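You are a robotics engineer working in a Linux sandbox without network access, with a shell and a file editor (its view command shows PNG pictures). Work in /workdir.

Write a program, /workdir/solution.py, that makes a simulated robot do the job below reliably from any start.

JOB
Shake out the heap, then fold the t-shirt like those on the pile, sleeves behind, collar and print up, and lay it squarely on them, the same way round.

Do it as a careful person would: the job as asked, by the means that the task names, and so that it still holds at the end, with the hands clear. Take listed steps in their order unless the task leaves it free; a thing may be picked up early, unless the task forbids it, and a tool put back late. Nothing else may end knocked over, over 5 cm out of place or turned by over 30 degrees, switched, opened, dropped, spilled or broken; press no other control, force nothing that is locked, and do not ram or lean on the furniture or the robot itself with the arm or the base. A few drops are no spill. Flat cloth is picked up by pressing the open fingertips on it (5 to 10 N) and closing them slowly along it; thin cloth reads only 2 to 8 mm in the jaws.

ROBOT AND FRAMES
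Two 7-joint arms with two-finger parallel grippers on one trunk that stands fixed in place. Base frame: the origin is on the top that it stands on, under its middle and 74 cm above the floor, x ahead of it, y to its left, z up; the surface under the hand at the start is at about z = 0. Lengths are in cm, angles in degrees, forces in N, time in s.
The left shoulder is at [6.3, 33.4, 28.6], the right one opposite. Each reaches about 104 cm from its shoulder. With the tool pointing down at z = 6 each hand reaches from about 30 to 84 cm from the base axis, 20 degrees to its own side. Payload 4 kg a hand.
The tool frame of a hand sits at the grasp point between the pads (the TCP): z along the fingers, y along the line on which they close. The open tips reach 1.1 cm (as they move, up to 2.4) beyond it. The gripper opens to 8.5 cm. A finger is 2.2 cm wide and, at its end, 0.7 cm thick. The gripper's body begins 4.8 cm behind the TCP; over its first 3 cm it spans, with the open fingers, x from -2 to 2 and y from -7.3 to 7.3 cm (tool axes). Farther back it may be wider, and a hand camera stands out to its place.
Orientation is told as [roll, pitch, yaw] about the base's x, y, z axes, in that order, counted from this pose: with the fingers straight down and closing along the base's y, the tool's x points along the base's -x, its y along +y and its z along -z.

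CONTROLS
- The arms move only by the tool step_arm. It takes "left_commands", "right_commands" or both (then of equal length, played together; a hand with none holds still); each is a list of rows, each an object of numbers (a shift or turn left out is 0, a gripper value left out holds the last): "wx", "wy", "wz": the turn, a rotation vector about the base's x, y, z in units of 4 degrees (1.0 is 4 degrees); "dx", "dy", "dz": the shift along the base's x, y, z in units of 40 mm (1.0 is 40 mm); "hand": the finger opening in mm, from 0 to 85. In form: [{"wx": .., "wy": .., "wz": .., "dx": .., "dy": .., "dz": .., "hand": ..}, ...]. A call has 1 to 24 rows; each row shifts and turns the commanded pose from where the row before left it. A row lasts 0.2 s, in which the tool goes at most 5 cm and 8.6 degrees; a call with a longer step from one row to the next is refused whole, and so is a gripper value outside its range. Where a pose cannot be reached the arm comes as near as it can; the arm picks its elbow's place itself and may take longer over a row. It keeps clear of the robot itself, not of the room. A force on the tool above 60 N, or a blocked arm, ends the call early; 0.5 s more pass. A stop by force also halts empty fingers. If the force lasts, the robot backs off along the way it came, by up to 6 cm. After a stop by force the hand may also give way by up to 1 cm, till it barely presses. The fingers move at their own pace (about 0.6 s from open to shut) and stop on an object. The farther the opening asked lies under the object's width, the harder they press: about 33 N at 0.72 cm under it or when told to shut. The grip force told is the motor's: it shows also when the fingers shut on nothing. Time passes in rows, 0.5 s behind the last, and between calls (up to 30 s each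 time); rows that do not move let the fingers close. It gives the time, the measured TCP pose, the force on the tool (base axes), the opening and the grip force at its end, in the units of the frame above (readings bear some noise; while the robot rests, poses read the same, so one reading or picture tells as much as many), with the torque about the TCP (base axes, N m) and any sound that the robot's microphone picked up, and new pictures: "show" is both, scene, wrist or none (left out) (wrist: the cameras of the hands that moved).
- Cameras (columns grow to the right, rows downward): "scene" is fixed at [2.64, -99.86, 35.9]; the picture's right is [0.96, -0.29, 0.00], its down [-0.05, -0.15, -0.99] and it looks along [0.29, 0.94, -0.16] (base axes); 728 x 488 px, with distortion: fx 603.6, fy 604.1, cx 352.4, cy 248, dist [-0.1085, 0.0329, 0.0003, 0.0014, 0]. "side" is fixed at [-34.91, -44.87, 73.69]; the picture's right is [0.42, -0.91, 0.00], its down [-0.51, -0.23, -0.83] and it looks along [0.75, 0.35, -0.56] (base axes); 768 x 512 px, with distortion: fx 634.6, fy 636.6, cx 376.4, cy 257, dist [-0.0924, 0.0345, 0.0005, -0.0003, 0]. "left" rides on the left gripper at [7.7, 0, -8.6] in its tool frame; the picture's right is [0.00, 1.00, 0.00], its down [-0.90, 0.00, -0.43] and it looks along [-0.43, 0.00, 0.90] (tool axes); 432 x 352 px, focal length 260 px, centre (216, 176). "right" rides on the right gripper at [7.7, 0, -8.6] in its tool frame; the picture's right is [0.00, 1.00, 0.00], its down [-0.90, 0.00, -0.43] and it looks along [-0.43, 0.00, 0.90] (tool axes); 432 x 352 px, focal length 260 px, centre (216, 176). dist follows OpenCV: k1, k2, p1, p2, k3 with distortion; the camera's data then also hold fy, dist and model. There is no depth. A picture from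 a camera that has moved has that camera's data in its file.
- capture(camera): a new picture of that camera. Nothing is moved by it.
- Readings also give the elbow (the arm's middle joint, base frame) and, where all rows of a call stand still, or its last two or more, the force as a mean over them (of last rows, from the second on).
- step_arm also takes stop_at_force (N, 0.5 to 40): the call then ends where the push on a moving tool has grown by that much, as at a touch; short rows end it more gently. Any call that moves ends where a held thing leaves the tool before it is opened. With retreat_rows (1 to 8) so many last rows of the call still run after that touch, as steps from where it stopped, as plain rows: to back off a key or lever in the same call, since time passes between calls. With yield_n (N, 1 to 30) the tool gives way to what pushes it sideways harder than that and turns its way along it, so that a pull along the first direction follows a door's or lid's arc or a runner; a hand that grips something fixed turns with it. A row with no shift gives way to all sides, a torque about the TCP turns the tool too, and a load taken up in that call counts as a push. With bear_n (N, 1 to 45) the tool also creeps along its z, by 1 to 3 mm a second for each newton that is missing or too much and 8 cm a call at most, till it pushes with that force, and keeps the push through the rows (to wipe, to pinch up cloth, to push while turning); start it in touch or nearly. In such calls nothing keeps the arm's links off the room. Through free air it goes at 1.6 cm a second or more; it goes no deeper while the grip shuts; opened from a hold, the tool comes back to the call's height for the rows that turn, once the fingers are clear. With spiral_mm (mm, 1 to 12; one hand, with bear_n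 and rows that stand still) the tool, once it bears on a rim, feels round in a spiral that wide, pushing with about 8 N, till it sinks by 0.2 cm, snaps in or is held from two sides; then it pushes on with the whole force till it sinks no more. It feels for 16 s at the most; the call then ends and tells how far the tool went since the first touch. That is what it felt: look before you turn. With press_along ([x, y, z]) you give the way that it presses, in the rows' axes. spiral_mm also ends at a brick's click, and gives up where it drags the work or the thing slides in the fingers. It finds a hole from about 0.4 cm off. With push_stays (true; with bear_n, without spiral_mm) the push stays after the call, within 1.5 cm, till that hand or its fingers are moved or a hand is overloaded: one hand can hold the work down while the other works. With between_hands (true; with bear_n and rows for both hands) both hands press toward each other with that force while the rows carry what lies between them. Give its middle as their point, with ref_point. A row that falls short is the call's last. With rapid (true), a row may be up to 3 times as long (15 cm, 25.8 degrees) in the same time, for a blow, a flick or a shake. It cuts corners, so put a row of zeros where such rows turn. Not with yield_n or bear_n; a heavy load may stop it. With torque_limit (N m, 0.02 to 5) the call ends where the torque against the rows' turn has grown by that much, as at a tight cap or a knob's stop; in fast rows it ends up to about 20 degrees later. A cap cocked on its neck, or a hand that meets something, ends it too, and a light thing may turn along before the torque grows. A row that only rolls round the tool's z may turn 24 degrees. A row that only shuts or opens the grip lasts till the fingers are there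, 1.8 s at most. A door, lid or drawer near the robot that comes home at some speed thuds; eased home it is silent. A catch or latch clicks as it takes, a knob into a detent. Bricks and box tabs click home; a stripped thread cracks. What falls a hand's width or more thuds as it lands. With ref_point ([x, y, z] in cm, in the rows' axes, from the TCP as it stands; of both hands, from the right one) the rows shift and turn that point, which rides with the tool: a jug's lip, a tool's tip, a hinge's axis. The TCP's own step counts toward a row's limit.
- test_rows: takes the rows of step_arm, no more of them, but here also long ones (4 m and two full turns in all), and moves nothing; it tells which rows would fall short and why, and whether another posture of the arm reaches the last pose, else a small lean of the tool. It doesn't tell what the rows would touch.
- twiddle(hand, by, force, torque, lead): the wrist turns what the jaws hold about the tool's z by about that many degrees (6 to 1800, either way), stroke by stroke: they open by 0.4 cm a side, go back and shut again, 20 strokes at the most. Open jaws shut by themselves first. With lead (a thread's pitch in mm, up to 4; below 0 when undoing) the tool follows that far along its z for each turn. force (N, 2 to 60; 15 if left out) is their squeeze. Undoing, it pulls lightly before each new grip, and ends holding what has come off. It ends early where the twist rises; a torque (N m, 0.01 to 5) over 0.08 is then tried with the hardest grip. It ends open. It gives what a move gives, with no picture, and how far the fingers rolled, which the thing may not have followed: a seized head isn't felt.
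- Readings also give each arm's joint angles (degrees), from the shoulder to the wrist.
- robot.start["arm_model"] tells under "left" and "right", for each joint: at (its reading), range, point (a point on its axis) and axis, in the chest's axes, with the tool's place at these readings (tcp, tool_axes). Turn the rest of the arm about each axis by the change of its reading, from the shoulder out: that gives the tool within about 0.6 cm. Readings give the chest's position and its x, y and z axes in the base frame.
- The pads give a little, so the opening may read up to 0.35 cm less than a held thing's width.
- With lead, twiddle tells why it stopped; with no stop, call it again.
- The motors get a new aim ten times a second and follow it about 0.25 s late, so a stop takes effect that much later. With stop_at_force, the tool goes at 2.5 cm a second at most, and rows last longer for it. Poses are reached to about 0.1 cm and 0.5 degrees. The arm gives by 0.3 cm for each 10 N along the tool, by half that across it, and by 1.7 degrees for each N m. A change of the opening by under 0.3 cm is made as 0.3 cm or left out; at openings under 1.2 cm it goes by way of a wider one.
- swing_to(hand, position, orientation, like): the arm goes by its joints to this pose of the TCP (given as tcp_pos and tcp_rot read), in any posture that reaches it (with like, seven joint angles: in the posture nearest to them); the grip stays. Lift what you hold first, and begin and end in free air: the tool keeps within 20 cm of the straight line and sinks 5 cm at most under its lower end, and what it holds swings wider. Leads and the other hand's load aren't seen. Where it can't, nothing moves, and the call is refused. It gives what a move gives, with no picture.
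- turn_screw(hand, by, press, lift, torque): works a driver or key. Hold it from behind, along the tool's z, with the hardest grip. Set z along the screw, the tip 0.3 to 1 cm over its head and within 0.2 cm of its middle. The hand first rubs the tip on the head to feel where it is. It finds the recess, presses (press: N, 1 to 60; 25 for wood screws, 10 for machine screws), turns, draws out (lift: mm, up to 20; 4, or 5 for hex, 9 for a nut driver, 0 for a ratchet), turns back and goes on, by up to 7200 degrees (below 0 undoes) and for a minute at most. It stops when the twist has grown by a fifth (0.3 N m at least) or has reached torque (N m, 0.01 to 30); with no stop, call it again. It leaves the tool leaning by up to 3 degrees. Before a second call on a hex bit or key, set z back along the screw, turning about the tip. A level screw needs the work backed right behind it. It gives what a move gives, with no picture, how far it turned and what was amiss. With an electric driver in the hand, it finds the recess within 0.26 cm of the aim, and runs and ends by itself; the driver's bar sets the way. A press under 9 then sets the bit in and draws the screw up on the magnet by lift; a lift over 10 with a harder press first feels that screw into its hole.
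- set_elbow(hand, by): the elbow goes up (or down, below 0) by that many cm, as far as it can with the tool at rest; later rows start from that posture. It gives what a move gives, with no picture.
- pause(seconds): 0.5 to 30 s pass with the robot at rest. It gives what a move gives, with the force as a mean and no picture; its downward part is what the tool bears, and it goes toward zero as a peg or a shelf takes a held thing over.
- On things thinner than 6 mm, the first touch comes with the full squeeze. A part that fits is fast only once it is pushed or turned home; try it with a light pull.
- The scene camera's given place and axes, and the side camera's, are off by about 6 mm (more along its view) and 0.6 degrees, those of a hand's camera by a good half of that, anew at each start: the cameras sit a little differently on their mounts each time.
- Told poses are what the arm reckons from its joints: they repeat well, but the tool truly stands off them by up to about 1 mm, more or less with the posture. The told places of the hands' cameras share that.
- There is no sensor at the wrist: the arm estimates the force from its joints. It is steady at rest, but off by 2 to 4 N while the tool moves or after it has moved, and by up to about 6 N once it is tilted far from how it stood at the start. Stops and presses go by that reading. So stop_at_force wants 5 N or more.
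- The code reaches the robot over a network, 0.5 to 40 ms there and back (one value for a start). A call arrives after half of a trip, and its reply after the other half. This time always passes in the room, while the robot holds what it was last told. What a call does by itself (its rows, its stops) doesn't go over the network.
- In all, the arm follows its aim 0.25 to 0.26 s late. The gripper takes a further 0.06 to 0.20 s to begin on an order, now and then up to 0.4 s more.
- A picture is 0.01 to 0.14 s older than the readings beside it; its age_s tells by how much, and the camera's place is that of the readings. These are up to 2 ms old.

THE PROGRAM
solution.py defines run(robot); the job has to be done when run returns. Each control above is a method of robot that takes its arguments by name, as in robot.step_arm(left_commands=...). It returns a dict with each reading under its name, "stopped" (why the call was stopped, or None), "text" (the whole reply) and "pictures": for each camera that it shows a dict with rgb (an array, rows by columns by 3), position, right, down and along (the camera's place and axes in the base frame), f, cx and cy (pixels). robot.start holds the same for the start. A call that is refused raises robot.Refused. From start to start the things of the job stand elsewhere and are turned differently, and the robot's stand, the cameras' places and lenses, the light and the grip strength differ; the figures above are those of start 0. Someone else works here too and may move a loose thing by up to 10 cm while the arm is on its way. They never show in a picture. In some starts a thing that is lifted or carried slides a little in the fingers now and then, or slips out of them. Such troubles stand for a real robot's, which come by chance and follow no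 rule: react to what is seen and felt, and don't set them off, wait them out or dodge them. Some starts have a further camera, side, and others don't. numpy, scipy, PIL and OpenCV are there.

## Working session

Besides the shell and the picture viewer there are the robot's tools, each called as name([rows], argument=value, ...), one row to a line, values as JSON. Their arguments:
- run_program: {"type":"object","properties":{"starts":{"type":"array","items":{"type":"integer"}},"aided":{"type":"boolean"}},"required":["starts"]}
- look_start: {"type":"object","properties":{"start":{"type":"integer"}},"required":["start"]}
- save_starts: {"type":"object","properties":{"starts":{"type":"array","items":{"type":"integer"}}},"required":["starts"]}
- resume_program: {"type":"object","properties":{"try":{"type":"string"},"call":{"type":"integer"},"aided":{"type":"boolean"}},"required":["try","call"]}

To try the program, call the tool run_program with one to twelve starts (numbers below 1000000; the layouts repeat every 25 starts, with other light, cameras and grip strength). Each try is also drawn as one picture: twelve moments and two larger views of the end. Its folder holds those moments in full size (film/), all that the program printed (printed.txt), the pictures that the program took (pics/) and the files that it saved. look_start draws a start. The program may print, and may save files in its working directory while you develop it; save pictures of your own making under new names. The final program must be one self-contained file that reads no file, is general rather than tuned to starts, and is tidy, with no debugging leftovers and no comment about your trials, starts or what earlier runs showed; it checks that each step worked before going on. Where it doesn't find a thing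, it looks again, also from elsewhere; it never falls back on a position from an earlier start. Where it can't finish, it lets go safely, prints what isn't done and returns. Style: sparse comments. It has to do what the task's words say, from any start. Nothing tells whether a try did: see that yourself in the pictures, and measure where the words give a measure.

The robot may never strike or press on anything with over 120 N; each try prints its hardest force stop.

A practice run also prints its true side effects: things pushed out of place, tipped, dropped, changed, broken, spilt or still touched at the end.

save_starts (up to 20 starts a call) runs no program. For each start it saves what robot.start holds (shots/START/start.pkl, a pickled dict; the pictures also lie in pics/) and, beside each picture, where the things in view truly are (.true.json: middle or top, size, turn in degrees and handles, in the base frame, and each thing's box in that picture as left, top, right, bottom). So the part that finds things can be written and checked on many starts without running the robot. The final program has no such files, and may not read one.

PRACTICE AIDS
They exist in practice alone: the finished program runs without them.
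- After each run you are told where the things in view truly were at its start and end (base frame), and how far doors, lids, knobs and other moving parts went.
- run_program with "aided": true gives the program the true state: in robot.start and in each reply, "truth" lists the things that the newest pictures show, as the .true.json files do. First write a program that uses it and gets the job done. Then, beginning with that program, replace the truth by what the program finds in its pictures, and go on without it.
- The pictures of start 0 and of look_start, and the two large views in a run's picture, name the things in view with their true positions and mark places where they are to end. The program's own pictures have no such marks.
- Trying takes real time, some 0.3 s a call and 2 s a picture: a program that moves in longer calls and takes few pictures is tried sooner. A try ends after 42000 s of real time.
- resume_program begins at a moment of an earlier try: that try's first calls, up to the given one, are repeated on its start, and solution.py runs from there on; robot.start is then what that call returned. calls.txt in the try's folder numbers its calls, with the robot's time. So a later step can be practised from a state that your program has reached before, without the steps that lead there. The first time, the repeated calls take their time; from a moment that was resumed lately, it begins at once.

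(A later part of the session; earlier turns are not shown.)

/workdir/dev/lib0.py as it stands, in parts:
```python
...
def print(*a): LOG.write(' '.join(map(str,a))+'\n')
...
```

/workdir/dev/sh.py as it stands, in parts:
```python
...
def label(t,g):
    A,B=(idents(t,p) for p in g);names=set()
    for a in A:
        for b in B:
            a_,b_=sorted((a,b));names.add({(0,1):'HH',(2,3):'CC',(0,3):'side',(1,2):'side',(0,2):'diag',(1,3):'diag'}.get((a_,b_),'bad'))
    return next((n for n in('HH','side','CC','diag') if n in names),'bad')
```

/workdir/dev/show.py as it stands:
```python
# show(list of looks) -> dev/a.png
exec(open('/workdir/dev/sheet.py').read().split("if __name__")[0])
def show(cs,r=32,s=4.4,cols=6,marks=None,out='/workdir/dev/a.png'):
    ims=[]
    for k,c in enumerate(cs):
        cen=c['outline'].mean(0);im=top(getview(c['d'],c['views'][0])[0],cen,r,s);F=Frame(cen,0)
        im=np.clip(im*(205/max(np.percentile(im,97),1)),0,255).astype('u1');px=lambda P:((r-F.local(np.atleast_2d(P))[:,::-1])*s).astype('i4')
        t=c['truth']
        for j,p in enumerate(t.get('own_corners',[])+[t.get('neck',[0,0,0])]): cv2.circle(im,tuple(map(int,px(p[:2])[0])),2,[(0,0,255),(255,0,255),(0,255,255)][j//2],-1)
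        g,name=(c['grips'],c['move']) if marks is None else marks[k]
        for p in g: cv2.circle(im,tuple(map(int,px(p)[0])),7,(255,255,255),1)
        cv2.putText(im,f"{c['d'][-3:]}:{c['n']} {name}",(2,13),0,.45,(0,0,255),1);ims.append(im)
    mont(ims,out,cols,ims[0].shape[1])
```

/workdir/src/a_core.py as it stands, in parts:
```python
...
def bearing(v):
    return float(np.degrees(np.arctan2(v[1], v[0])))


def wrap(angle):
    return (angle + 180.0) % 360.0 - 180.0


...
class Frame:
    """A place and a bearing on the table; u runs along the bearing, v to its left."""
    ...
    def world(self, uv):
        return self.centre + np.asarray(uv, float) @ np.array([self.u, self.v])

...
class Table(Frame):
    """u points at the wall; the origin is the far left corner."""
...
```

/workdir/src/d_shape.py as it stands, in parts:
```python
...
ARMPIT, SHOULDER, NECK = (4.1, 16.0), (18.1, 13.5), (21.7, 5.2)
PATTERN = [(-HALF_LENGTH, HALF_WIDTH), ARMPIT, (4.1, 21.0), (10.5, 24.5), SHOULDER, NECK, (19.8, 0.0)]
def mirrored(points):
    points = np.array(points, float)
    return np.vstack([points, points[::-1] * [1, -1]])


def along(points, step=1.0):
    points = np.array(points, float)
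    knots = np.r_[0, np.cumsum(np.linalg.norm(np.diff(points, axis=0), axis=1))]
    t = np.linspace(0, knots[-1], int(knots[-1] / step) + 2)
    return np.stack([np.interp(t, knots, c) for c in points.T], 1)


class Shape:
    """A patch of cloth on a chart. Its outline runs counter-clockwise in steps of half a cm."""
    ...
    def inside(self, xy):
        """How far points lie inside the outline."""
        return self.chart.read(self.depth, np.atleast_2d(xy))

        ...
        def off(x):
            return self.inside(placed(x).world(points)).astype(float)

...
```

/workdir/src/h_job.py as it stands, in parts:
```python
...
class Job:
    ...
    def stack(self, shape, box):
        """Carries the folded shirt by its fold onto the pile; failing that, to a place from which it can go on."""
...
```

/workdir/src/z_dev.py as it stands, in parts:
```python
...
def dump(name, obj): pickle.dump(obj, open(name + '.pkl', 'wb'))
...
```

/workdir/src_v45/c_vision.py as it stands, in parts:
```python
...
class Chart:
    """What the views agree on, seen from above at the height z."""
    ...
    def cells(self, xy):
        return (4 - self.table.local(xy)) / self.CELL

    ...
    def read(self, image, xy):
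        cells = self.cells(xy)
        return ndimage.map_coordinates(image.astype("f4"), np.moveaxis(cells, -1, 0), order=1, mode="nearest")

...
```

```bash
cd /workdir && cp -r src src_v48; python3 dev/story.py 48; cat dev/tile.py; grep -n -B3 -A3 "blocked" runs/048_start851/log.txt | cut -c1-330
```

```text
851 |0:A297 F37,-3,135 tips |1:A881/s13 F37,-6,150 hem |2:A1406 S[] side1 |3:A1092 S[1] side-1 |4:A705 S[-1,1] F37,-3,135 tips |5:A800 draw |6:A656 F37,-3,135 tips |7:A678/s30 F37,-3,135 tips [#166 stop] !stopped in row 4 (left hand): arm was blocked; commanded pos |8:A350/s51 F37,-3,135 tips |9:A1255/s46 draw |10:A1118/s35 F37,-6,150 hem |11:A1258 F37,-6,150 hem |12:A1283 F37,-6,150 hem |13:A1346 F28,-3,165 tips |14:A1022 F37,-6,150 hem |15:A1338 F37,-6,150 hem |16:A1269 F37,-6,150 hem |17:A1322 S[] side1 |18:A1010 S[1] side-1 |19:A729 S[-1,1] half |20:A408/s38 stack w0.67/0.75 over [-0.  1.7 1.3 1.4] shift [-0.5 0.7 2.5]  NEAT False off !right hand holds too little cloth over [-0.  1.6 1.3 1.7] shift [-0.2 0.6 2.5]  NEAT False off |21:A493 F37,-3,135 tips
852 |0:A304 draw |1:A413 F37,15,120 tips |2:A942/s18 F37,15,120 hem |3:A1369 S[] side1 |4:A1066 S[1] F37,9,75 hem |5:A1190 F37,15,120 hem |6:A1365 S[] side1 |7:A1102 S[1] side-1 |8:A702 S[-1,1] half |9:A334/s37 stack stack w0.92/0.72 over [ 0.9 1.4 -0. -0. ] shift [1. 2.3 4.1]  NEAT False off |10:A532/s23 F37,15,120 tips |11:A790 F37,12,105 hem |12:A1178/s40 F37,15,120 hem |13:A547 F37,15,120 tips |14:A1005 F37,9,75 hem |15:A1292 F37,9,75 hem |16:A1258 F37,15,120 hem |17:A1416 F37,15,120 tips |18:A1048/s4 F37,12,90 hem |19:A1365 F37,9,75 hem |20:A1330 S[] F37,15,120 hem |21:A1390 S[] side1 |22:A1067 S[1] side-1
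853 |0:A296 draw |1:A359 F34,9,120 tips |2:A709/s18 F34,9,120 tips |3:A788/s18 F34,9,120 hem |4:A1369 S[] side1 |5:A1034 S[1] side-1 |6:A712 S[-1,1] F34,9,120 tips |7:A737 F34,9,120 hem |8:A1202/s34 F31,6,285 hem |9:A1127 F34,9,120 tips |10:A1012/s4 F34,9,120 hem |11:A1114/s37 F34,9,120 hem |12:A544 F34,9,120 tips |13:A879 F34,9,120 hem |14:A1275 F37,9,75 hem |15:A1239 F34,9,120 hem |16:A1382 F34,9,120 tips |17:A1034 F34,9,120 hem |18:A1383 S[] F34,9,120 tips |19:A990 lift |20:A385/s19 F34,9,120 tips |21:A586/s18 F34,9,120 tips |22:A487/s43 F34,9,120 tips |23:A502 F34,9,120 hem
855 |0:A293 draw |1:A443 F37,-9,240 tips |2:A949 F37,-9,240 hem |3:A1402 S[] side1 |4:A1084 S[1] side-1 |5:A704 S[-1,1] half |6:A364/s38 F37,-9,240 tips |7:A607 F37,-9,240 hem |8:A1263 F43,-6,285 hem |9:A1294 F37,-9,240 hem |10:A1265 F37,-9,240 tips |11:A1104 F37,-9,240 hem |12:A1352 S[] side1 |13:A1013 S[1] side-1 |14:A663 S[-1,1] half |15:A335/s34 stack w0.59/0.56 over [1.2 1.4 0. 0.2] shift [1.4 0.3 3.5]  NEAT True
857 |0:A302 F34,-3,255 tips |1:A937/s5 F31,-3,270 hem |2:A1442 S[] side1 |3:A1085 S[1] side-1 |4:A722 S[-1,1] half |5:A370/s41 stack w0.55/0.75 over [ 0. -0.  0.4 0.5] shift [-0.1 -0.3 3.7]  NEAT True off |6:A344/s34 F34,-3,255 tips |7:A515 F31,-3,270 hem |8:A1215 F34,-3,255 tips |9:A971 F31,0,285 hem |10:A1307 F34,-3,255 hem |11:A1268 F31,0,285 hem |12:A1341 S[] side1 |13:A1052 S[1] side-1 |14:A729 S[-1,1] half |15:A391/s42 stack [#426 stop] w0.67/0.61 over [-0.1 1.2 1.  0.4] shift [-0.  0.6 3.4]  NEAT True
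858 |0:A304 draw |1:A393 F37,9,120 tips |2:A876/s5 F37,9,120 hem |3:A1390 S[] side1 |4:A1031 S[1] F37,9,285 hem |5:A1272 F37,9,120 hem |6:A1420 S[] side1 |7:A1081 S[1] side-1 |8:A700 S[-1,1] half |9:A349/s34 stack stack stack stack stack stack w0.81/0.67 w0.67 over [-0.  0.1 0.7 1.7] shift [ 0.7 -0.7 3.7]  NEAT True
860 |0:A298 F40,-9,135 tips |1:A1048/s30 F40,-9,135 hem |2:A1391 S[] side1 |3:A1059 S[1] side-1 |4:A746 S[-1,1] half |5:A416/s38 F40,-9,135 tips |6:A724 draw |7:A755 F40,-9,135 hem |8:A1428 S[] draw |9:A1243 draw |10:A1188 F40,-9,135 tips |11:A973/s4 F40,-9,135 hem |12:A1343/s39 F40,-9,135 hem |13:A1226 F40,-9,135 hem [#275 stop] |14:A1076 F40,-9,135 tips |15:A860 F40,-9,135 hem |16:A1173/s32 F40,-9,135 hem |17:A1111 F40,-9,135 tips |18:A752 lift |19:A395 F40,-9,135 tips |20:A712 F40,-9,135 tips |21:A1097 F40,-9,135 hem |22:A1324 S[] side1 |23:A1020 S[1] side-1
862 |0:A301 draw |1:A412 F34,9,120 tips |2:A925/s5 F40,12,120 hem |3:A1396 S[] side1 |4:A1066 S[1] side-1 |5:A680 S[-1,1] half |6:A343/s38 stack w0.64/0.55 over [ 1.  0. -0.  0.5] shift [ 1.9 -0.1 4.2]  NEAT True off |7:A517/s19 F34,9,120 tips |8:A758 F40,12,120 hem |9:A794 F37,9,285 hem |10:A1300 S[] side1 |11:A984 F40,12,120 hem |12:A1128 F37,9,285 hem |13:A1352 S[] side1 |14:A1002 S[1] side-1 |15:A680 S[-1,1] half |16:A357/s38 stack w0.67/0.84 w0.67 over [0. 0. 1.1 1.6] shift [ 0.7 -1.2 3.5]  NEAT True
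866 |0:A299 F31,0,285 tips |1:A912/s11 F31,0,285 hem |2:A1392 S[] side1 |3:A1043 S[1] F31,0,285 hem |4:A994 F31,0,285 hem |5:A1132 F31,0,285 hem |6:A1334 S[] side1 |7:A1023 S[1] side-1 |8:A690 S[-1,1] half |9:A368/s39 stack w0.59/0.56 over [ 0.8 1. -0.  0.8] shift [1.7 0.4 3.4]  NEAT True
869 |0:A305 draw |1:A461/s8 F34,9,120 tips |2:A907/s4 F34,9,120 hem |3:A1436 S[] side1 |4:A1084 S[1] side-1 |5:A704 S[-1,1] F31,6,285 hem !left hand holds too little cloth |6:A720 F31,6,285 hem |7:A940 F34,9,120 hem |8:A1234 F34,9,120 tips |9:A1077 F34,9,120 hem |10:A1366 F34,9,120 hem |11:A1233 F34,3,75 hem |12:A1324 F34,9,120 tips |13:A935/s4 F34,9,120 hem |14:A1246/s37 F34,9,120 hem |15:A1379 F34,9,120 tips |16:A1199 F34,9,120 hem |17:A1453 S[] side1 |18:A1098 S[1] side-1 |19:A747 S[-1,1] half |20:A409/s39 stack stack stack stack stack stack w0.52/0.75 over [0.7 0. 1.2 1.6] shift [ 1.4 -0.2 3.5]  NEAT True
870 |0:A288 F31,6,285 tips |1:A919/s16 F31,6,285 hem |2:A1364 S[] side1 |3:A1103 S[1] side-1 |4:A741 S[-1,1] half |5:A403/s41 stack w0.43/0.71 !left hand holds too little cloth |6:A398/s40 stack stack w0.43/0.76 !left hand holds too little cloth |7:A393/s40 stack w0.64/0.8 over [-0.  0.9 -0.2 0.5] shift [-0.6 -1.1 3.4]  NEAT True off |8:A435/s12 F34,9,120 tips |9:A709 F34,9,120 hem |10:A973 F31,6,285 hem |11:A1241 F34,9,120 hem |12:A1267 F34,9,120 tips |13:A1103 F34,9,120 hem |14:A1355 S[] side1 |15:A1024 S[1] side-1 |16:A665 S[-1,1] half |17:A376/s41 stack stack stack w0.64/0.64 over [0.4 0.6 0. 0.1] shift [ 1. -0.6 3.8]  NEAT True
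874 |0:A303 F37,12,120 tips |1:A950/s17 F37,12,120 hem |2:A1414 S[] side1 |3:A1098 S[1] side-1 |4:A714 S[-1,1] half |5:A365/s34 F37,12,120 tips |6:A615/s16 F37,12,120 hem |7:A1410 S[] side1 |8:A1062 S[1] side-1 |9:A750 S[-1,1] !no room for arms |10:A708 S[-1,1] half |11:A371/s32 stack w0.6/0.72 over [1.2 0.7 0.7 0.9] shift [ 2. -1.2 2.8]  NEAT True
# tile.py RUN half px cols start:tag,tag ... : top views with outline, planned pinches and truth
exec(open('/workdir/dev/sheet.py').read().split("if __name__")[0])
a=sys.argv;r=float(a[2]);s=float(a[3]);ims=[]
for item in a[5:]:
    n,tags=item.split(':');d=f'/workdir/runs/{int(a[1]):03d}_start{n}'
    tags=[os.path.basename(f)[5:-4] for f in sorted(glob.glob(d+'/look_*.pkl'),key=os.path.getmtime)] if tags=='*' else tags.split(',')
    for tag in tags:
        if not os.path.exists(f'{d}/look_{tag}.pkl'): continue
        i,t,c=pickle.load(open(f'{d}/look_{tag}.pkl','rb'));ang=0;z=.4
        if tag[0].isalpha(): pl=pickle.load(open(d+'/pile.pkl','rb'));ang=pl['angle'];z=6.5
        pic=getview(d,i)[0];im=top(pic,c,r,s,z,ang);F=Frame(c,ang)
        im=np.clip(im*(205/max(np.percentile(im,97),1)),0,255).astype('u1')
        px=lambda P:((r-F.local(np.atleast_2d(P))[:,::-1])*s).astype('i4')
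        if tag[0].isalpha(): cv2.polylines(im,[px(F.world(mirrored([(-11.45,9.45),(11.45,9.45)])))],True,(0,0,255),1)
        for k,p in enumerate(t.get('own_corners',[])+[t.get('neck',[0,0,0])]): cv2.circle(im,tuple(map(int,px(p[:2])[0])),2,[(0,0,255),(255,0,255),(0,255,255)][k//2],-1)
        name=''
        if os.path.exists(f'{d}/move_{tag}.pkl'):
            name,w=pickle.load(open(f'{d}/move_{tag}.pkl','rb'))
            for k in w.values(): e=heading(k[0,3]+90)*1.75;cv2.polylines(im,[px([k[0,:2]-e,k[0,:2]+e])],False,(255,255,255),2)
        cv2.putText(im,f'{n}:{tag} {name}',(2,13),0,.45,(0,0,255),1);ims.append(im)
mont(ims,'/workdir/dev/a.png',int(a[4]),ims[0].shape[1])
190-#163 [2916s t=377.8] step_arm/11 <genexpr>>shake_out>stretch stopped in row 4 (left hand): the force on the tool changed by as much as was asked; the commanded pose now lies on the row's line, as far along as the tool got l [57.2, -4.0, 36.7] F[0.2, 0.6, -1.1] w0.43/37.6 q[50, 38, 1, 49, 28, 85, 105] | r [37.9, -23.4, 36.6] 
191-#164 [2929s t=378.7] step_arm/1 <genexpr>>shake_out>stretch  l [56.2, -4.9, 36.7] F[2.5, 2.3, 0.0] w0.43/37.8 q[51, 38, 1, 49, 29, 86, 104] | r [38.8, -22.3, 36.6] F[0.8, -1.6, -0.6] w0.29/37.7 q[0, 3, 1, 97, -22, 82, -130]
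192-#165 [2977s t=381.7] step_arm/8 <genexpr>>shake_out>shake  l [56.2, -5.0, 36.6] F[2.6, 1.1, -2.5] w0.43/37.6 q[50, 38, -1, 48, 30, 86, 103] | r [38.8, -22.4, 36.6] F[1.8, -1.5, -0.3] w0.29/37.6 q[0, 3, 2, 97, -22, 82, -130]
193:#166 [3003s t=383.0] step_arm/12 <genexpr>>shake_out>carry stopped in row 4 (left hand): the arm was blocked; the commanded pose is now the measured one l [56.5, -5.5, 34.1] F[-9.4, -10.8, 1.3] w0.43/37.6 q[46, 52, 2, 21, 17, 107, 121] | r [33.4, -27.3, 36.5] F[10.3, 7.1, -1.9] w0.29/38.1 q[-10, 4, 10, 102, -28, 94, -112]
194-#167 [3021s t=384.0] pause/0 shake_out>carry>settle  
195:TROUBLE stopped in row 4 (left hand): the arm was blocked; the commanded pose is now the measured one < follow<carry<shake_out<<genexpr><unfold<fold
196-#168 [3038s t=385.0] pause/0 run>let_go>settle  
197-#169 [3253s t=396.8] step_arm/14 run>run>let_go  l [56.4, -5.9, 6.1] F[-7.6, -8.3, 1.8] w0.43/37.9 q[46, 58, 0, 60, 19, 64, 106] | r [33.4, -27.5, 8.7] F[10.7, 8.0, -1.4] w0.29/37.7 q[-15, 32, 7, 128, -43, 49, -78]
198-#170 [3298s t=399.3] step_arm/1 run>run>let_go  l [55.7, -6.8, 6.3] F[1.9, 2.5, -1.2] w3.51/0.1 q[46, 58, -1, 60, 19, 64, 106] | r [33.8, -27.3, 8.8] F[0.6, -0.9, -0.9] w3.48/0.1 q[-15, 32, 6, 128, -44, 49, -76]
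```

```bash
cd /workdir && python3 dev/tile.py 48 32 4 6 851:9,10,11,12,13,14,15,16,17 852:14,15,16,17,18,19,20,21 853:13,14,15,16,17,18,19
```

```text
(no output)
```

View /workdir/dev/a.png

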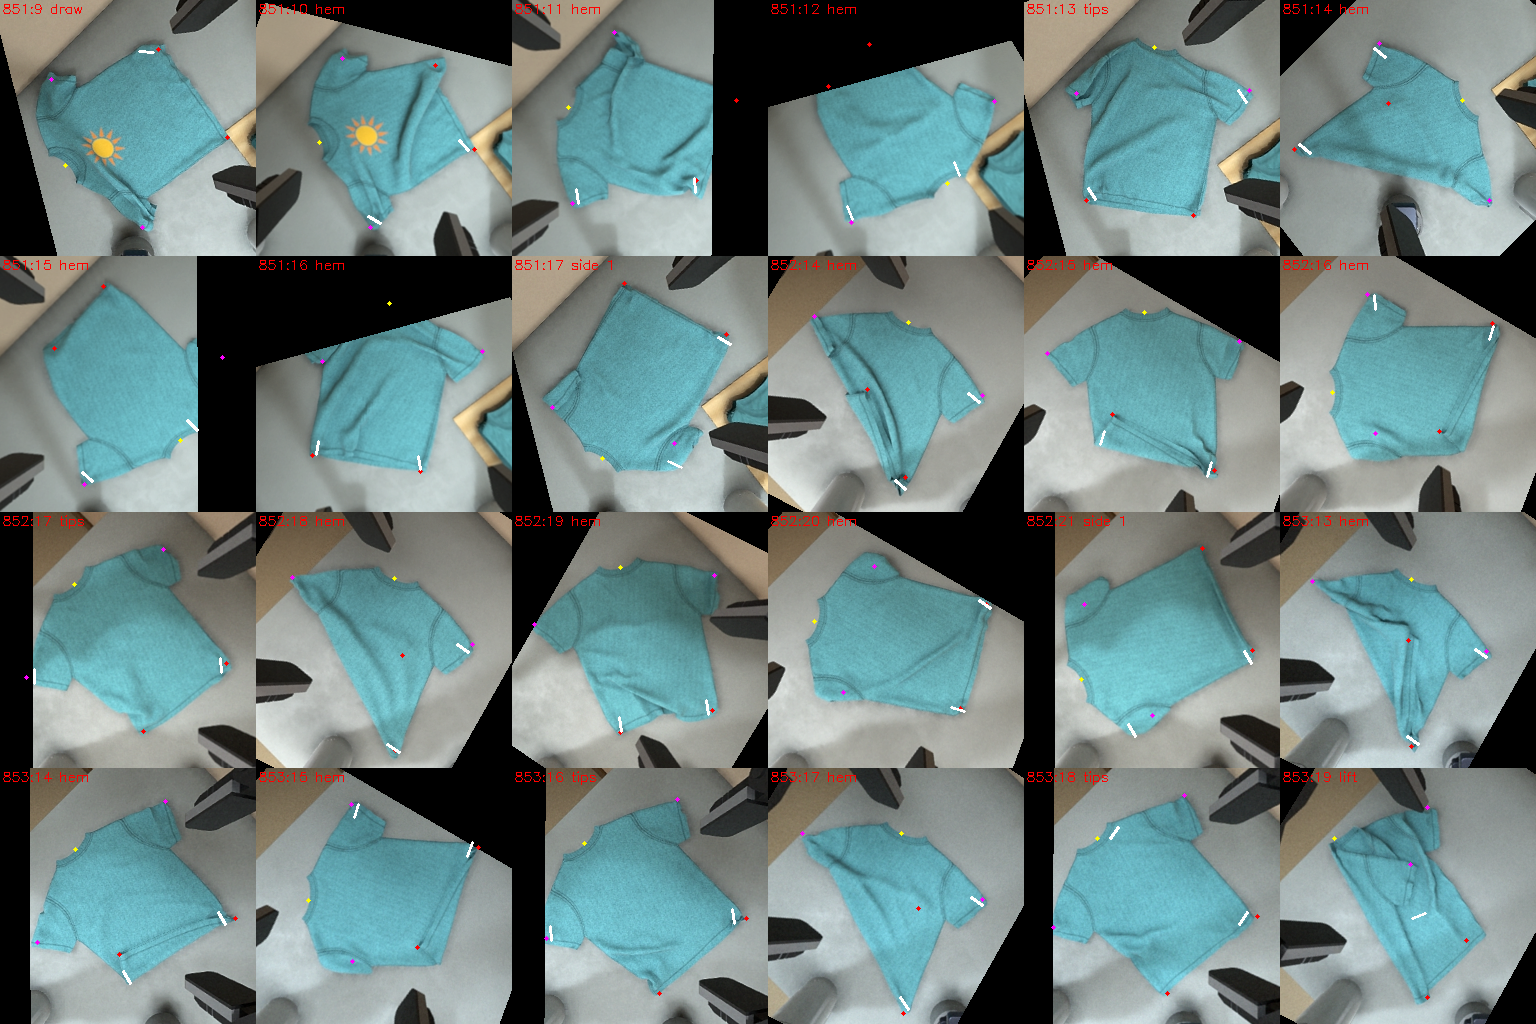

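```bash
cd /workdir && python3 dev/tile.py 48 32 3.4 7 855:7,8,9,10,11,12 857:7,8,9,10,11,12 860:7,8,9,10,11,12,13,14,15,16,17 869:7,8,9,10,11,12,13,14,15,16,17
```

```text
(no output)
```

View /workdir/dev/a.png

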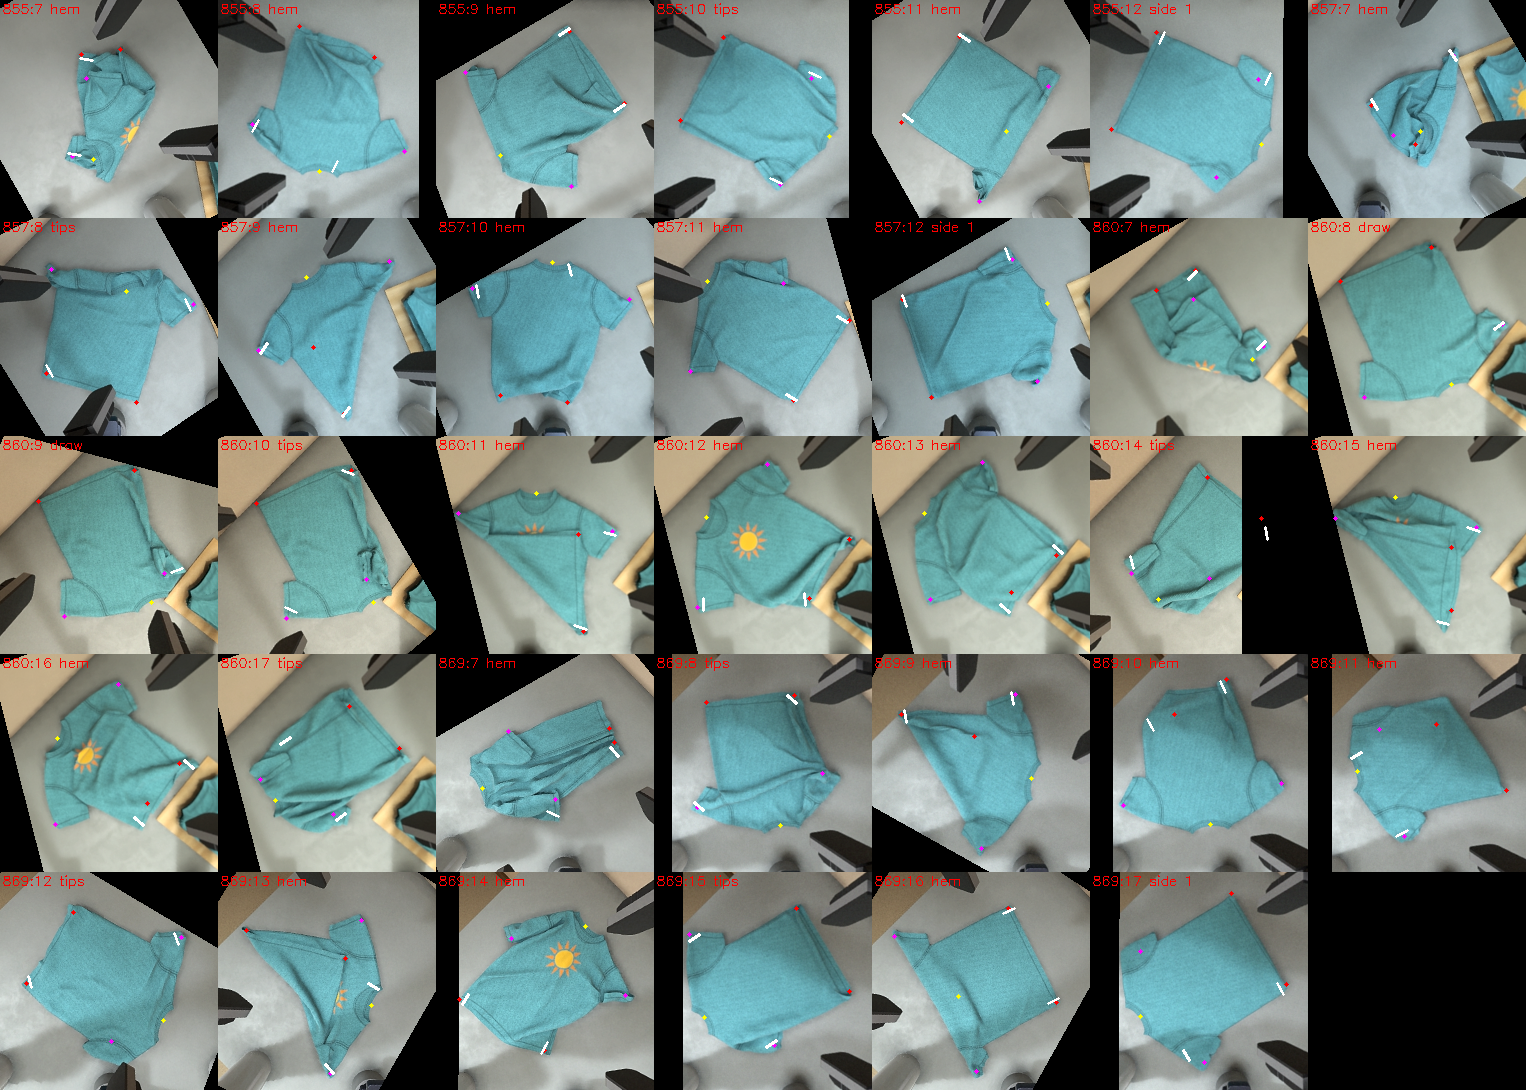

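```bash
cd /workdir && cat dev/data.py dev/sh.py dev/load.py; ls -la dev/*.pkl; sed -n '/^class Chart/,/^class Pile/p' src/c_vision.py
```

```text
# builds dev/looks.pkl: unfolding looks with truth, move and outcome
exec(open('/workdir/dev/sheet.py').read().split("if __name__")[0])
import re
D=[]
for run in (28,39,41,43,44,45)+tuple(map(int,sys.argv[1:])):
    for d in dirs(run):
        L=[];cur=None
        for l in open(d+'/log.txt'):
            if l.startswith('LOOK'): m=re.match(r'LOOK (\d+) area (\d+) sun (\d+)',l);cur=dict(d=d,n=int(m[1]),area=int(m[2]),sun=int(m[3]),spread=None,move=None,trouble=False,lost=False);L.append(cur)
            elif cur is None: continue
            elif l.startswith('SPREAD'): cur['spread']=re.match(r'SPREAD (\[[^]]*\])',l)[1]
            elif l.startswith('MOVE') and not cur['move']: cur['move']=l[5:l.index('{')].strip();cur['grips']=np.array([v[0][:2] for v in eval(l[l.index('{'):]).values()])
            elif l.startswith('TROUBLE'): cur['trouble']=True
            elif 'left the tool' in l: cur['lost']=True
        for c in L:
            i,t,_=pickle.load(open(f"{d}/look_{c['n']}.pkl",'rb'));c['truth']=t
            s=pickle.load(open(f"{d}/shape_{c['n']}.pkl",'rb'));c['outline'],c['views']=s[0],s[1]
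        for k,c in enumerate(L):
            c['next']=L[k+1] if k+1<len(L) else None
            c['togo']=next((j for j,e in enumerate(L[k:]) if (e['move'] or '').startswith('side')),None)
            c['prev']=L[k-1]['move'] if k else None
        D+=L
pickle.dump(D,open('/workdir/dev/looks.pkl','wb'));print(len(D))
exec(open('/workdir/dev/show.py').read())
D=pickle.load(open('/workdir/dev/looks.pkl','rb'))
def getshape(c):
    f=f"/workdir/dev/shapes/{c['d'].split('/')[-1]}_{c['n']}.pkl"
    if not os.path.exists(f): return None
    s=pickle.load(open(f,'rb'));ch=Chart.__new__(Chart);ch.table=Table(*s['tb']);ch.z=.4
    ch.xy=ch.table.world(np.stack(np.meshgrid(*(-np.arange(-4,t+4,.25) for t in TABLE_SIZE),indexing='ij'),-1))
    un=lambda b:np.unpackbits(b)[:np.prod(s['shape'])].reshape(s['shape'])>0
    ch.sun=un(s['sun']);ch.layers=np.repeat(s['shade'].astype('f4')[...,None],3,-1)
    return Shape(ch,un(s['mask']))
def idents(t,p):
    P=np.array(t['own_corners'])[:,:2];d=np.linalg.norm(P-p,axis=1);return [k for k in range(4) if d[k]<(4.2,4.2,6,6)[k]]
def label(t,g):
    A,B=(idents(t,p) for p in g);names=set()
    for a in A:
        for b in B:
            a_,b_=sorted((a,b));names.add({(0,1):'HH',(2,3):'CC',(0,3):'side',(1,2):'side',(0,2):'diag',(1,3):'diag'}.get((a_,b_),'bad'))
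    return next((n for n in('HH','side','CC','diag') if n in names),'bad')
import pickle,time,sys,json,glob,os
for f in sorted(glob.glob('/workdir/src/[a-y]_*.py')): exec(compile(open(f).read(),f,'exec'))
sys.path.insert(0,'/workdir/dev');from mont import mont
np.set_printoptions(precision=1, suppress=True, linewidth=200)
TB=pickle.load(open('/workdir/dev/tables.pkl','rb'))
def layout(i):
    s=pickle.load(open(f'/workdir/shots/{i}/start.pkl','rb'));T=Table(*TB[i]);room=Room(s,T)
    pile=Pile((-22,-14),-45,21,17.6,4.);heap=None
    f=f'/workdir/runs/010_start{i}/layout.pkl'
    if os.path.exists(f): pile=Pile(*pickle.load(open(f,'rb'))[2])
    for f in glob.glob(f'/workdir/shots/{i}/pics/*.true.json'):
        for t in json.load(open(f))['things']:
            if 'folded' in t['name'] and t['centre'][2]>3: pile=Pile(t['centre'],t['yaw']+90,21,17.6,4.)
            if 'own_corners' in t: heap=t
    room.pile=pile
    return s,room,heap
-rw-r--r-- 1 agent agent 1541326 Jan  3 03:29 dev/cands0.pkl
-rw-r--r-- 1 agent agent 1460841 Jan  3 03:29 dev/cands1.pkl
-rw-r--r-- 1 agent agent 3790282 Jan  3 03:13 dev/looks.pkl
-rw-r--r-- 1 agent agent    2350 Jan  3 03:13 dev/miss.pkl
-rw-r--r-- 1 agent agent  177768 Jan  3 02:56 dev/pinches.pkl
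-rw-r--r-- 1 agent agent   48122 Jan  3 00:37 dev/t23_1.pkl
-rw-r--r-- 1 agent agent   48152 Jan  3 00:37 dev/t23_2.pkl
-rw-r--r-- 1 agent agent    1774 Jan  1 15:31 dev/tables.pkl
class Chart:
    """What the views agree on, seen from above at the height z."""

    CELL = 0.25

    def __init__(self, views, table, z=0.4):
        self.table, self.views, self.z = table, views, z
        grid = np.stack(np.meshgrid(*(-np.arange(-4, s + 4, self.CELL) for s in TABLE_SIZE), indexing="ij"), -1)
        self.xy = table.world(grid)
        points = np.dstack([self.xy, np.full(grid.shape[:2], z)])
        self.layers = np.array([sample(v.pic, v.layers, points) for v in views])
        known = np.isfinite(self.layers[..., 0])
        self.count = known.sum(0)
        self.on_table = table.inside(self.xy) > 0
        cloth = np.where(known, self.layers[..., 0], 1).min(0) > 0.5
        self.cloth = ndimage.binary_opening(cloth & (self.count > 0), iterations=1)
        self.sun = np.nan_to_num(self.layers[..., 1]).max(0) > 0.5

    def cells(self, xy):
        return (4 - self.table.local(xy)) / self.CELL

    def place(self, cells):
        return self.table.world(4 - np.asarray(cells, float) * self.CELL)

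    def read(self, image, xy):
        cells = self.cells(xy)
        return ndimage.map_coordinates(image.astype("f4"), np.moveaxis(cells, -1, 0), order=1, mode="nearest")

    def blobs(self, mask, least):
        """The connected parts of at least so many square cm, largest first."""
        labels, count = ndimage.label(mask)
        areas = np.bincount(labels.ravel())[1:] * self.CELL ** 2
        return [labels == i + 1 for i in np.argsort(-areas) if areas[i] >= least]

    def behind(self, pile):
        """Where the pile stands, or hides the table from one of the views."""
        eyes = [np.array(view.pic["position"]) for view in self.views]
        places = [self.xy] + [self.xy + (e[:2] - self.xy) * (pile.top - self.z) / (e[2] - self.z) for e in eyes]
        return np.min([pile.distance(xy) for xy in places], 0) < -1.5

    def middle(self, mask):
        return self.xy[mask].mean(0)

    def area(self, mask):
        return mask.sum() * self.CELL ** 2


class Pile(Frame):
```

```bash
cd /workdir && python3 dev/data.py 48 && cat > dev/t40.py <<'E'
exec(open('/workdir/dev/sh.py').read())
def shape_of(c):
    o=c['outline'];ch=Chart.__new__(Chart);ch.table=Table(o.max(0)+8,0);ch.z=.4
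    ch.xy=ch.table.world(np.stack(np.meshgrid(*(-np.arange(-4,t+4,.25) for t in (80,80)),indexing='ij'),-1))
    m=np.zeros(ch.xy.shape[:2],'u1');cv2.fillPoly(m,[np.round(ch.cells(o)[:,::-1]).astype('i4')],1);ch.sun=m>2;ch.layers=[]
    return Shape(ch,m>0)
def lie(s,PAT,cap=2.5):
    fr=[Frame(s.centre+(x,y),a) for a in range(0,360,8) for x in np.arange(-7.5,8,1.5) for y in np.arange(-7.5,8,1.5)]
    P=np.array([f.world(PAT) for f in fr]);off=np.minimum(np.abs(s.inside(P)),cap).mean(1)
    i=off.argmin();other=min(o for f,o in zip(fr,off) if abs(wrap(f.angle-fr[i].angle))>40)
    return fr[i],off[i],other
if __name__=='__main__':
    SL=[(4.1,16),(3,20.5),(12,24.5),SHOULDER,NECK,(19.8,0)]
    PATS={'all':along(np.vstack([mirrored(PATTERN),PATTERN[:1]]),1.5),'top':along(mirrored([(-10,16)]+PATTERN[1:]),1.0),
      'nosl':np.vstack([along(mirrored([(14,19.5),SHOULDER,NECK,(19.8,0)]),.7),along([(3,16),(-21.7,16),(-21.7,-16),(3,-16)],2)])}
    R=[]
    for c in D:
        if c['area']<950 or c['spread']: continue
        t=c['truth'];C=np.array(t['own_corners'])[:,:2];true=bearing(np.array(t['neck'][:2])-C[:2].mean(0));s=shape_of(c)
        R.append((c['d'][-14:],c['n'],c['area'],c['prev'],{k:(lambda r:(abs(wrap(r[0].angle-true)),r[1],r[2]))(lie(s,p)) for k,p in PATS.items()}))
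    pickle.dump(R,open('dev/t40.pkl','wb'))
    for lo,hi in((950,1100),(1100,1200),(1200,1500)):
        r=[x for x in R if lo<=x[2]<hi];print(lo,hi,len(r))
        for k in PATS:
            a=np.array([x[4][k] for x in r]);ok=a[:,0]<30
            print('  ',k,ok.sum(),'misfit ok',np.percentile(a[ok,1],[10,50,90]).round(2).tolist(),'bad',np.sort(a[~ok,1])[:6].round(2).tolist(),'margin ok',np.percentile((a[:,2]-a[:,1])[ok],[10,50,90]).round(2).tolist(),'bad',np.sort((a[:,2]-a[:,1])[~ok])[-5:].round(2).tolist())
E
time python3 dev/t40.py
```

```text
1101
950 1100 91
   all 85 misfit ok [1.25, 1.39, 1.55] bad [1.39, 1.51, 1.56, 1.64, 1.65, 1.69] margin ok [0.07, 0.16, 0.33] bad [0.01, 0.01, 0.03, 0.08, 0.31]
   top 54 misfit ok [0.9, 1.3, 1.39] bad [0.99, 1.19, 1.2, 1.21, 1.22, 1.25] margin ok [0.02, 0.06, 0.56] bad [0.1, 0.11, 0.11, 0.2, 0.52]
   nosl 28 misfit ok [1.0, 1.21, 1.37] bad [1.21, 1.21, 1.21, 1.23, 1.24, 1.24] margin ok [0.03, 0.22, 0.6] bad [0.12, 0.14, 0.15, 0.16, 0.17]
1100 1200 25
   all 21 misfit ok [1.18, 1.37, 1.53] bad [1.38, 1.48, 1.53, 1.58] margin ok [0.05, 0.15, 0.28] bad [0.0, 0.06, 0.08, 0.11]
   top 14 misfit ok [0.91, 1.29, 1.38] bad [1.18, 1.27, 1.27, 1.32, 1.32, 1.34] margin ok [0.01, 0.09, 0.42] bad [0.07, 0.1, 0.1, 0.13, 0.16]
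   nosl 15 misfit ok [1.01, 1.12, 1.26] bad [1.14, 1.19, 1.2, 1.21, 1.24, 1.25] margin ok [0.05, 0.13, 0.41] bad [0.07, 0.08, 0.08, 0.16, 0.17]
1200 1500 62
   all 61 misfit ok [0.95, 1.16, 1.37] bad [1.38] margin ok [0.12, 0.32, 0.57] bad [0.01]
   top 60 misfit ok [0.56, 1.07, 1.27] bad [1.33, 1.38] margin ok [0.12, 0.31, 0.81] bad [0.02, 0.02]
   nosl 57 misfit ok [0.76, 0.97, 1.1] bad [1.16, 1.24, 1.28, 1.31, 1.31] margin ok [0.13, 0.33, 0.56] bad [0.02, 0.02, 0.04, 0.08, 0.12]
real	1m3.136s
user	1m1.294s
sys	0m1.691s
```

```bash
cd /workdir && cat > dev/t41.py <<'E'
exec(open('/workdir/dev/sh.py').read())
import collections
for lo,hi in((0,600),(600,950),(950,1100),(1100,1600)):
    G=collections.defaultdict(list)
    for c in D:
        if not lo<=c['area']<hi or c['move'] not in('tips','hem') or c['trouble'] or c['lost'] or not c['next'] or len(c['grips'])<2: continue
        first=not any((e['move'] or '').startswith(('side','hem')) for e in D if e['d']==c['d'] and e['n']<c['n'])
        G[(c['move'],label(c['truth'],c['grips']),'first' if first else 'later')].append(c)
    print(lo,hi)
    for k,v in sorted(G.items()):
        tg=[c['togo'] for c in v];print('  ',k,len(v),'togo',dict(sorted(collections.Counter(min(t or 9,9) for t in tg).items())))
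print()
for c in D:
    if c['area']>1100 and c['move'] in('tips','hem') and not(c['trouble'] or c['lost']) and c['next'] and len(c['grips'])==2 and label(c['truth'],c['grips']) in('HH','CC'):
        C=np.array(c['truth']['own_corners'])[:,:2]
        print(c['d'][-12:],c['n'],c['area'],c['prev'],c['move'],label(c['truth'],c['grips']),'span %.0f'%np.linalg.norm(c['grips'][0]-c['grips'][1]),'true hem %.0f'%np.linalg.norm(C[0]-C[1]),'->',c['next']['area'],c['next']['spread'],c['togo'])
E
python3 dev/t41.py
```

```text
0 600
   ('hem', 'CC', 'first') 2 togo {3: 1, 4: 1}
   ('hem', 'HH', 'later') 1 togo {3: 1}
   ('hem', 'bad', 'later') 4 togo {8: 1, 9: 3}
   ('hem', 'side', 'later') 1 togo {5: 1}
   ('tips', 'CC', 'first') 93 togo {2: 70, 3: 6, 4: 2, 5: 2, 6: 4, 7: 3, 8: 2, 9: 4}
   ('tips', 'CC', 'later') 3 togo {2: 1, 9: 2}
   ('tips', 'bad', 'first') 2 togo {5: 1, 9: 1}
   ('tips', 'bad', 'later') 58 togo {2: 1, 3: 2, 4: 3, 5: 4, 6: 4, 7: 2, 9: 42}
   ('tips', 'diag', 'later') 7 togo {3: 1, 7: 1, 8: 1, 9: 4}
   ('tips', 'side', 'later') 1 togo {9: 1}
600 950
   ('hem', 'HH', 'first') 38 togo {1: 38}
   ('hem', 'HH', 'later') 21 togo {1: 1, 2: 2, 3: 5, 4: 1, 5: 1, 7: 1, 8: 1, 9: 9}
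   ('hem', 'bad', 'later') 9 togo {2: 1, 4: 1, 7: 1, 9: 6}
   ('hem', 'diag', 'first') 2 togo {4: 1, 9: 1}
   ('hem', 'side', 'later') 11 togo {1: 1, 3: 1, 5: 2, 6: 2, 9: 5}
   ('tips', 'CC', 'first') 10 togo {2: 8, 3: 1, 5: 1}
   ('tips', 'CC', 'later') 7 togo {2: 3, 3: 1, 9: 3}
   ('tips', 'bad', 'later') 25 togo {3: 2, 4: 1, 5: 2, 7: 1, 9: 19}
   ('tips', 'diag', 'first') 3 togo {3: 2, 4: 1}
   ('tips', 'diag', 'later') 25 togo {3: 3, 4: 7, 5: 1, 7: 1, 8: 1, 9: 12}
   ('tips', 'side', 'later') 4 togo {2: 2, 4: 1, 9: 1}
950 1100
   ('hem', 'HH', 'first') 39 togo {1: 39}
   ('hem', 'HH', 'later') 12 togo {1: 8, 2: 2, 3: 1, 9: 1}
   ('hem', 'bad', 'later') 12 togo {2: 4, 3: 1, 4: 1, 7: 1, 8: 1, 9: 4}
   ('hem', 'side', 'later') 8 togo {3: 3, 7: 1, 8: 1, 9: 3}
   ('tips', 'CC', 'later') 1 togo {3: 1}
   ('tips', 'bad', 'later') 12 togo {4: 2, 6: 1, 8: 1, 9: 8}
   ('tips', 'diag', 'first') 1 togo {4: 1}
   ('tips', 'diag', 'later') 1 togo {5: 1}
1100 1600
   ('hem', 'HH', 'first') 1 togo {1: 1}
   ('hem', 'HH', 'later') 38 togo {1: 23, 2: 4, 3: 4, 6: 1, 7: 1, 9: 5}
   ('hem', 'bad', 'later') 11 togo {2: 3, 4: 1, 5: 1, 6: 3, 7: 1, 9: 2}
   ('hem', 'side', 'later') 5 togo {5: 1, 6: 1, 7: 1, 9: 2}
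   ('tips', 'CC', 'later') 12 togo {2: 10, 3: 1, 9: 1}
   ('tips', 'bad', 'later') 6 togo {4: 1, 5: 3, 9: 2}
   ('tips', 'diag', 'later') 12 togo {4: 3, 5: 2, 6: 1, 9: 6}

028_start234 8 1410 hem hem HH span 28 true hem 31 -> 1326 [] 1
041_start625 8 1227 hem hem HH span 26 true hem 26 -> 1237 None 7
041_start625 9 1237 hem hem HH span 27 true hem 26 -> 1228 None 6
041_start625 14 1221 hem hem HH span 27 true hem 21 -> 1252 [] 1
041_start627 13 1341 hem hem HH span 27 true hem 29 -> 1219 None None
041_start627 14 1219 hem hem HH span 27 true hem 30 -> 1272 None None
041_start628 10 1129 tips hem HH span 26 true hem 28 -> 1307 None 2
041_start628 11 1307 hem hem HH span 27 true hem 29 -> 1361 [] 1
041_start636 8 1359 hem hem HH span 26 true hem 28 -> 1338 [] 1
041_start638 9 1215 hem hem HH span 27 true hem 27 -> 1264 None None
041_start638 10 1264 hem hem HH span 27 true hem 27 -> 1286 [] None
041_start643 13 1275 hem hem HH span 28 true hem 27 -> 1248 None 2
041_start643 14 1248 hem hem HH span 28 true hem 27 -> 1271 [] 1
043_start700 13 1318 hem tips CC span 34 true hem 29 -> 1013 None 2
043_start700 25 1242 hem tips CC span 33 true hem 27 -> 1064 None 2
043_start702 17 1309 hem tips CC span 38 true hem 26 -> 1028 None 2
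043_start709 13 1226 tips hem HH span 28 true hem 31 -> 1434 [] 1
043_start709 21 1267 hem tips CC span 36 true hem 29 -> 958 None 2
043_start709 36 1296 hem tips CC span 33 true hem 26 -> 967 None 3
043_start709 38 1444 hem hem HH span 29 true hem 31 -> 1390 [] 1
043_start714 2 1208 tips hem HH span 29 true hem 31 -> 1456 [] 1
043_start714 11 1147 tips hem HH span 28 true hem 31 -> 1407 [] 1
044_start810 5 1139 hem tips CC span 32 true hem 27 -> 1035 None 2
044_start820 3 1443 hem hem HH span 29 true hem 31 -> 1382 [] 1
045_start829 7 1218 tips hem HH span 26 true hem 25 -> 1207 None 3
045_start829 8 1207 hem tips CC span 32 true hem 25 -> 1249 None 2
045_start829 9 1249 tips hem HH span 27 true hem 29 -> 1494 [] 1
045_start833 11 1105 tips hem HH span 30 true hem 32 -> 1430 [] 2
045_start833 12 1430 hem hem HH span 29 true hem 32 -> 1363 [] 1
045_start840 9 1257 hem tips CC span 36 true hem 27 -> 1208 None 2
045_start840 10 1208 tips hem HH span 29 true hem 29 -> 1402 [] 1
045_start845 4 1257 tips hem HH span 28 true hem 30 -> 1387 [] 1
048_start851 16 1269 hem hem HH span 26 true hem 27 -> 1322 [] 1
048_start852 5 1190 hem hem HH span 27 true hem 29 -> 1365 [] 1
048_start852 19 1365 hem hem HH span 22 true hem 24 -> 1330 [] 2
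048_start852 20 1330 hem hem HH span 27 true hem 27 -> 1390 [] 1
048_start853 8 1202 hem hem HH span 25 true hem 23 -> 1127 None None
048_start853 9 1127 hem tips CC span 29 true hem 27 -> 1012 None None
048_start855 9 1294 hem hem HH span 28 true hem 27 -> 1265 None 3
048_start855 10 1265 hem tips CC span 33 true hem 28 -> 1104 None 2
048_start855 11 1104 tips hem HH span 29 true hem 31 -> 1352 [] 1
048_start857 11 1268 hem hem HH span 27 true hem 29 -> 1341 [] 1
048_start858 5 1272 hem hem HH span 29 true hem 30 -> 1420 [] 1
048_start862 12 1128 hem hem HH span 27 true hem 29 -> 1352 [] 1
048_start866 5 1132 hem hem HH span 28 true hem 30 -> 1334 [] 1
048_start869 14 1246 hem hem HH span 27 true hem 29 -> 1379 None 3
048_start869 15 1379 hem tips CC span 39 true hem 29 -> 1199 None 2
048_start869 16 1199 tips hem HH span 30 true hem 31 -> 1453 [] 1
048_start870 11 1241 hem hem HH span 24 true hem 24 -> 1267 None 3
048_start870 12 1267 hem tips CC span 34 true hem 27 -> 1103 None 2
048_start870 13 1103 tips hem HH span 30 true hem 30 -> 1355 [] 1
```

```bash
cd /workdir && grep -l "dev/shapes" dev/*.py; ls dev/shapes | wc -l; cat $(grep -l "packbits(" dev/t*.py | head -1)
```

```text
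dev/sh.py
dev/shapes.py
470
```

```bash
cd /workdir && cat dev/shapes.py
```

```text
# rebuilds the shapes of the unfolding looks -> dev/shapes/*.pkl (small crops)
exec(open('/workdir/dev/sheet.py').read().split("if __name__")[0])
D=pickle.load(open('/workdir/dev/looks.pkl','rb'));os.makedirs('/workdir/dev/shapes',exist_ok=True);rooms={}
for k,c in enumerate(D):
    if k%2!=int(sys.argv[1]) or c['move'] not in('tips','hem','draw','lift') or not c['truth']: continue
    f=f"/workdir/dev/shapes/{c['d'].split('/')[-1]}_{c['n']}.pkl"
    if os.path.exists(f): continue
    n=int(c['d'].split('start')[-1])%25
    if n not in rooms: rooms[n]=layout(n)[1]
    room=rooms[n];V=[]
    for i in c['views']:
        pic,poses,own,tb=getview(c['d'],i);room.table=Table(*tb);V.append(View(pic,room,poses,own))
    ch=Chart(V,room.table,.4);cen=c['outline'].mean(0)
    pl=pickle.load(open(c['d']+'/pile.pkl','rb'));pile=Pile(pl['centre'],pl['angle'],pl['length'],pl['width'],pl['top'])
    b=min(ch.blobs(ch.cloth&~ch.behind(pile),40),key=lambda b:np.linalg.norm(ch.middle(b)-cen))
    pickle.dump(dict(mask=np.packbits(b),shape=b.shape,sun=np.packbits(ch.sun),shade=np.where(ndimage.binary_dilation(b,iterations=8),ch.layers[...,2],np.nan).astype('f2'),tb=tb),open(f,'wb'))
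```

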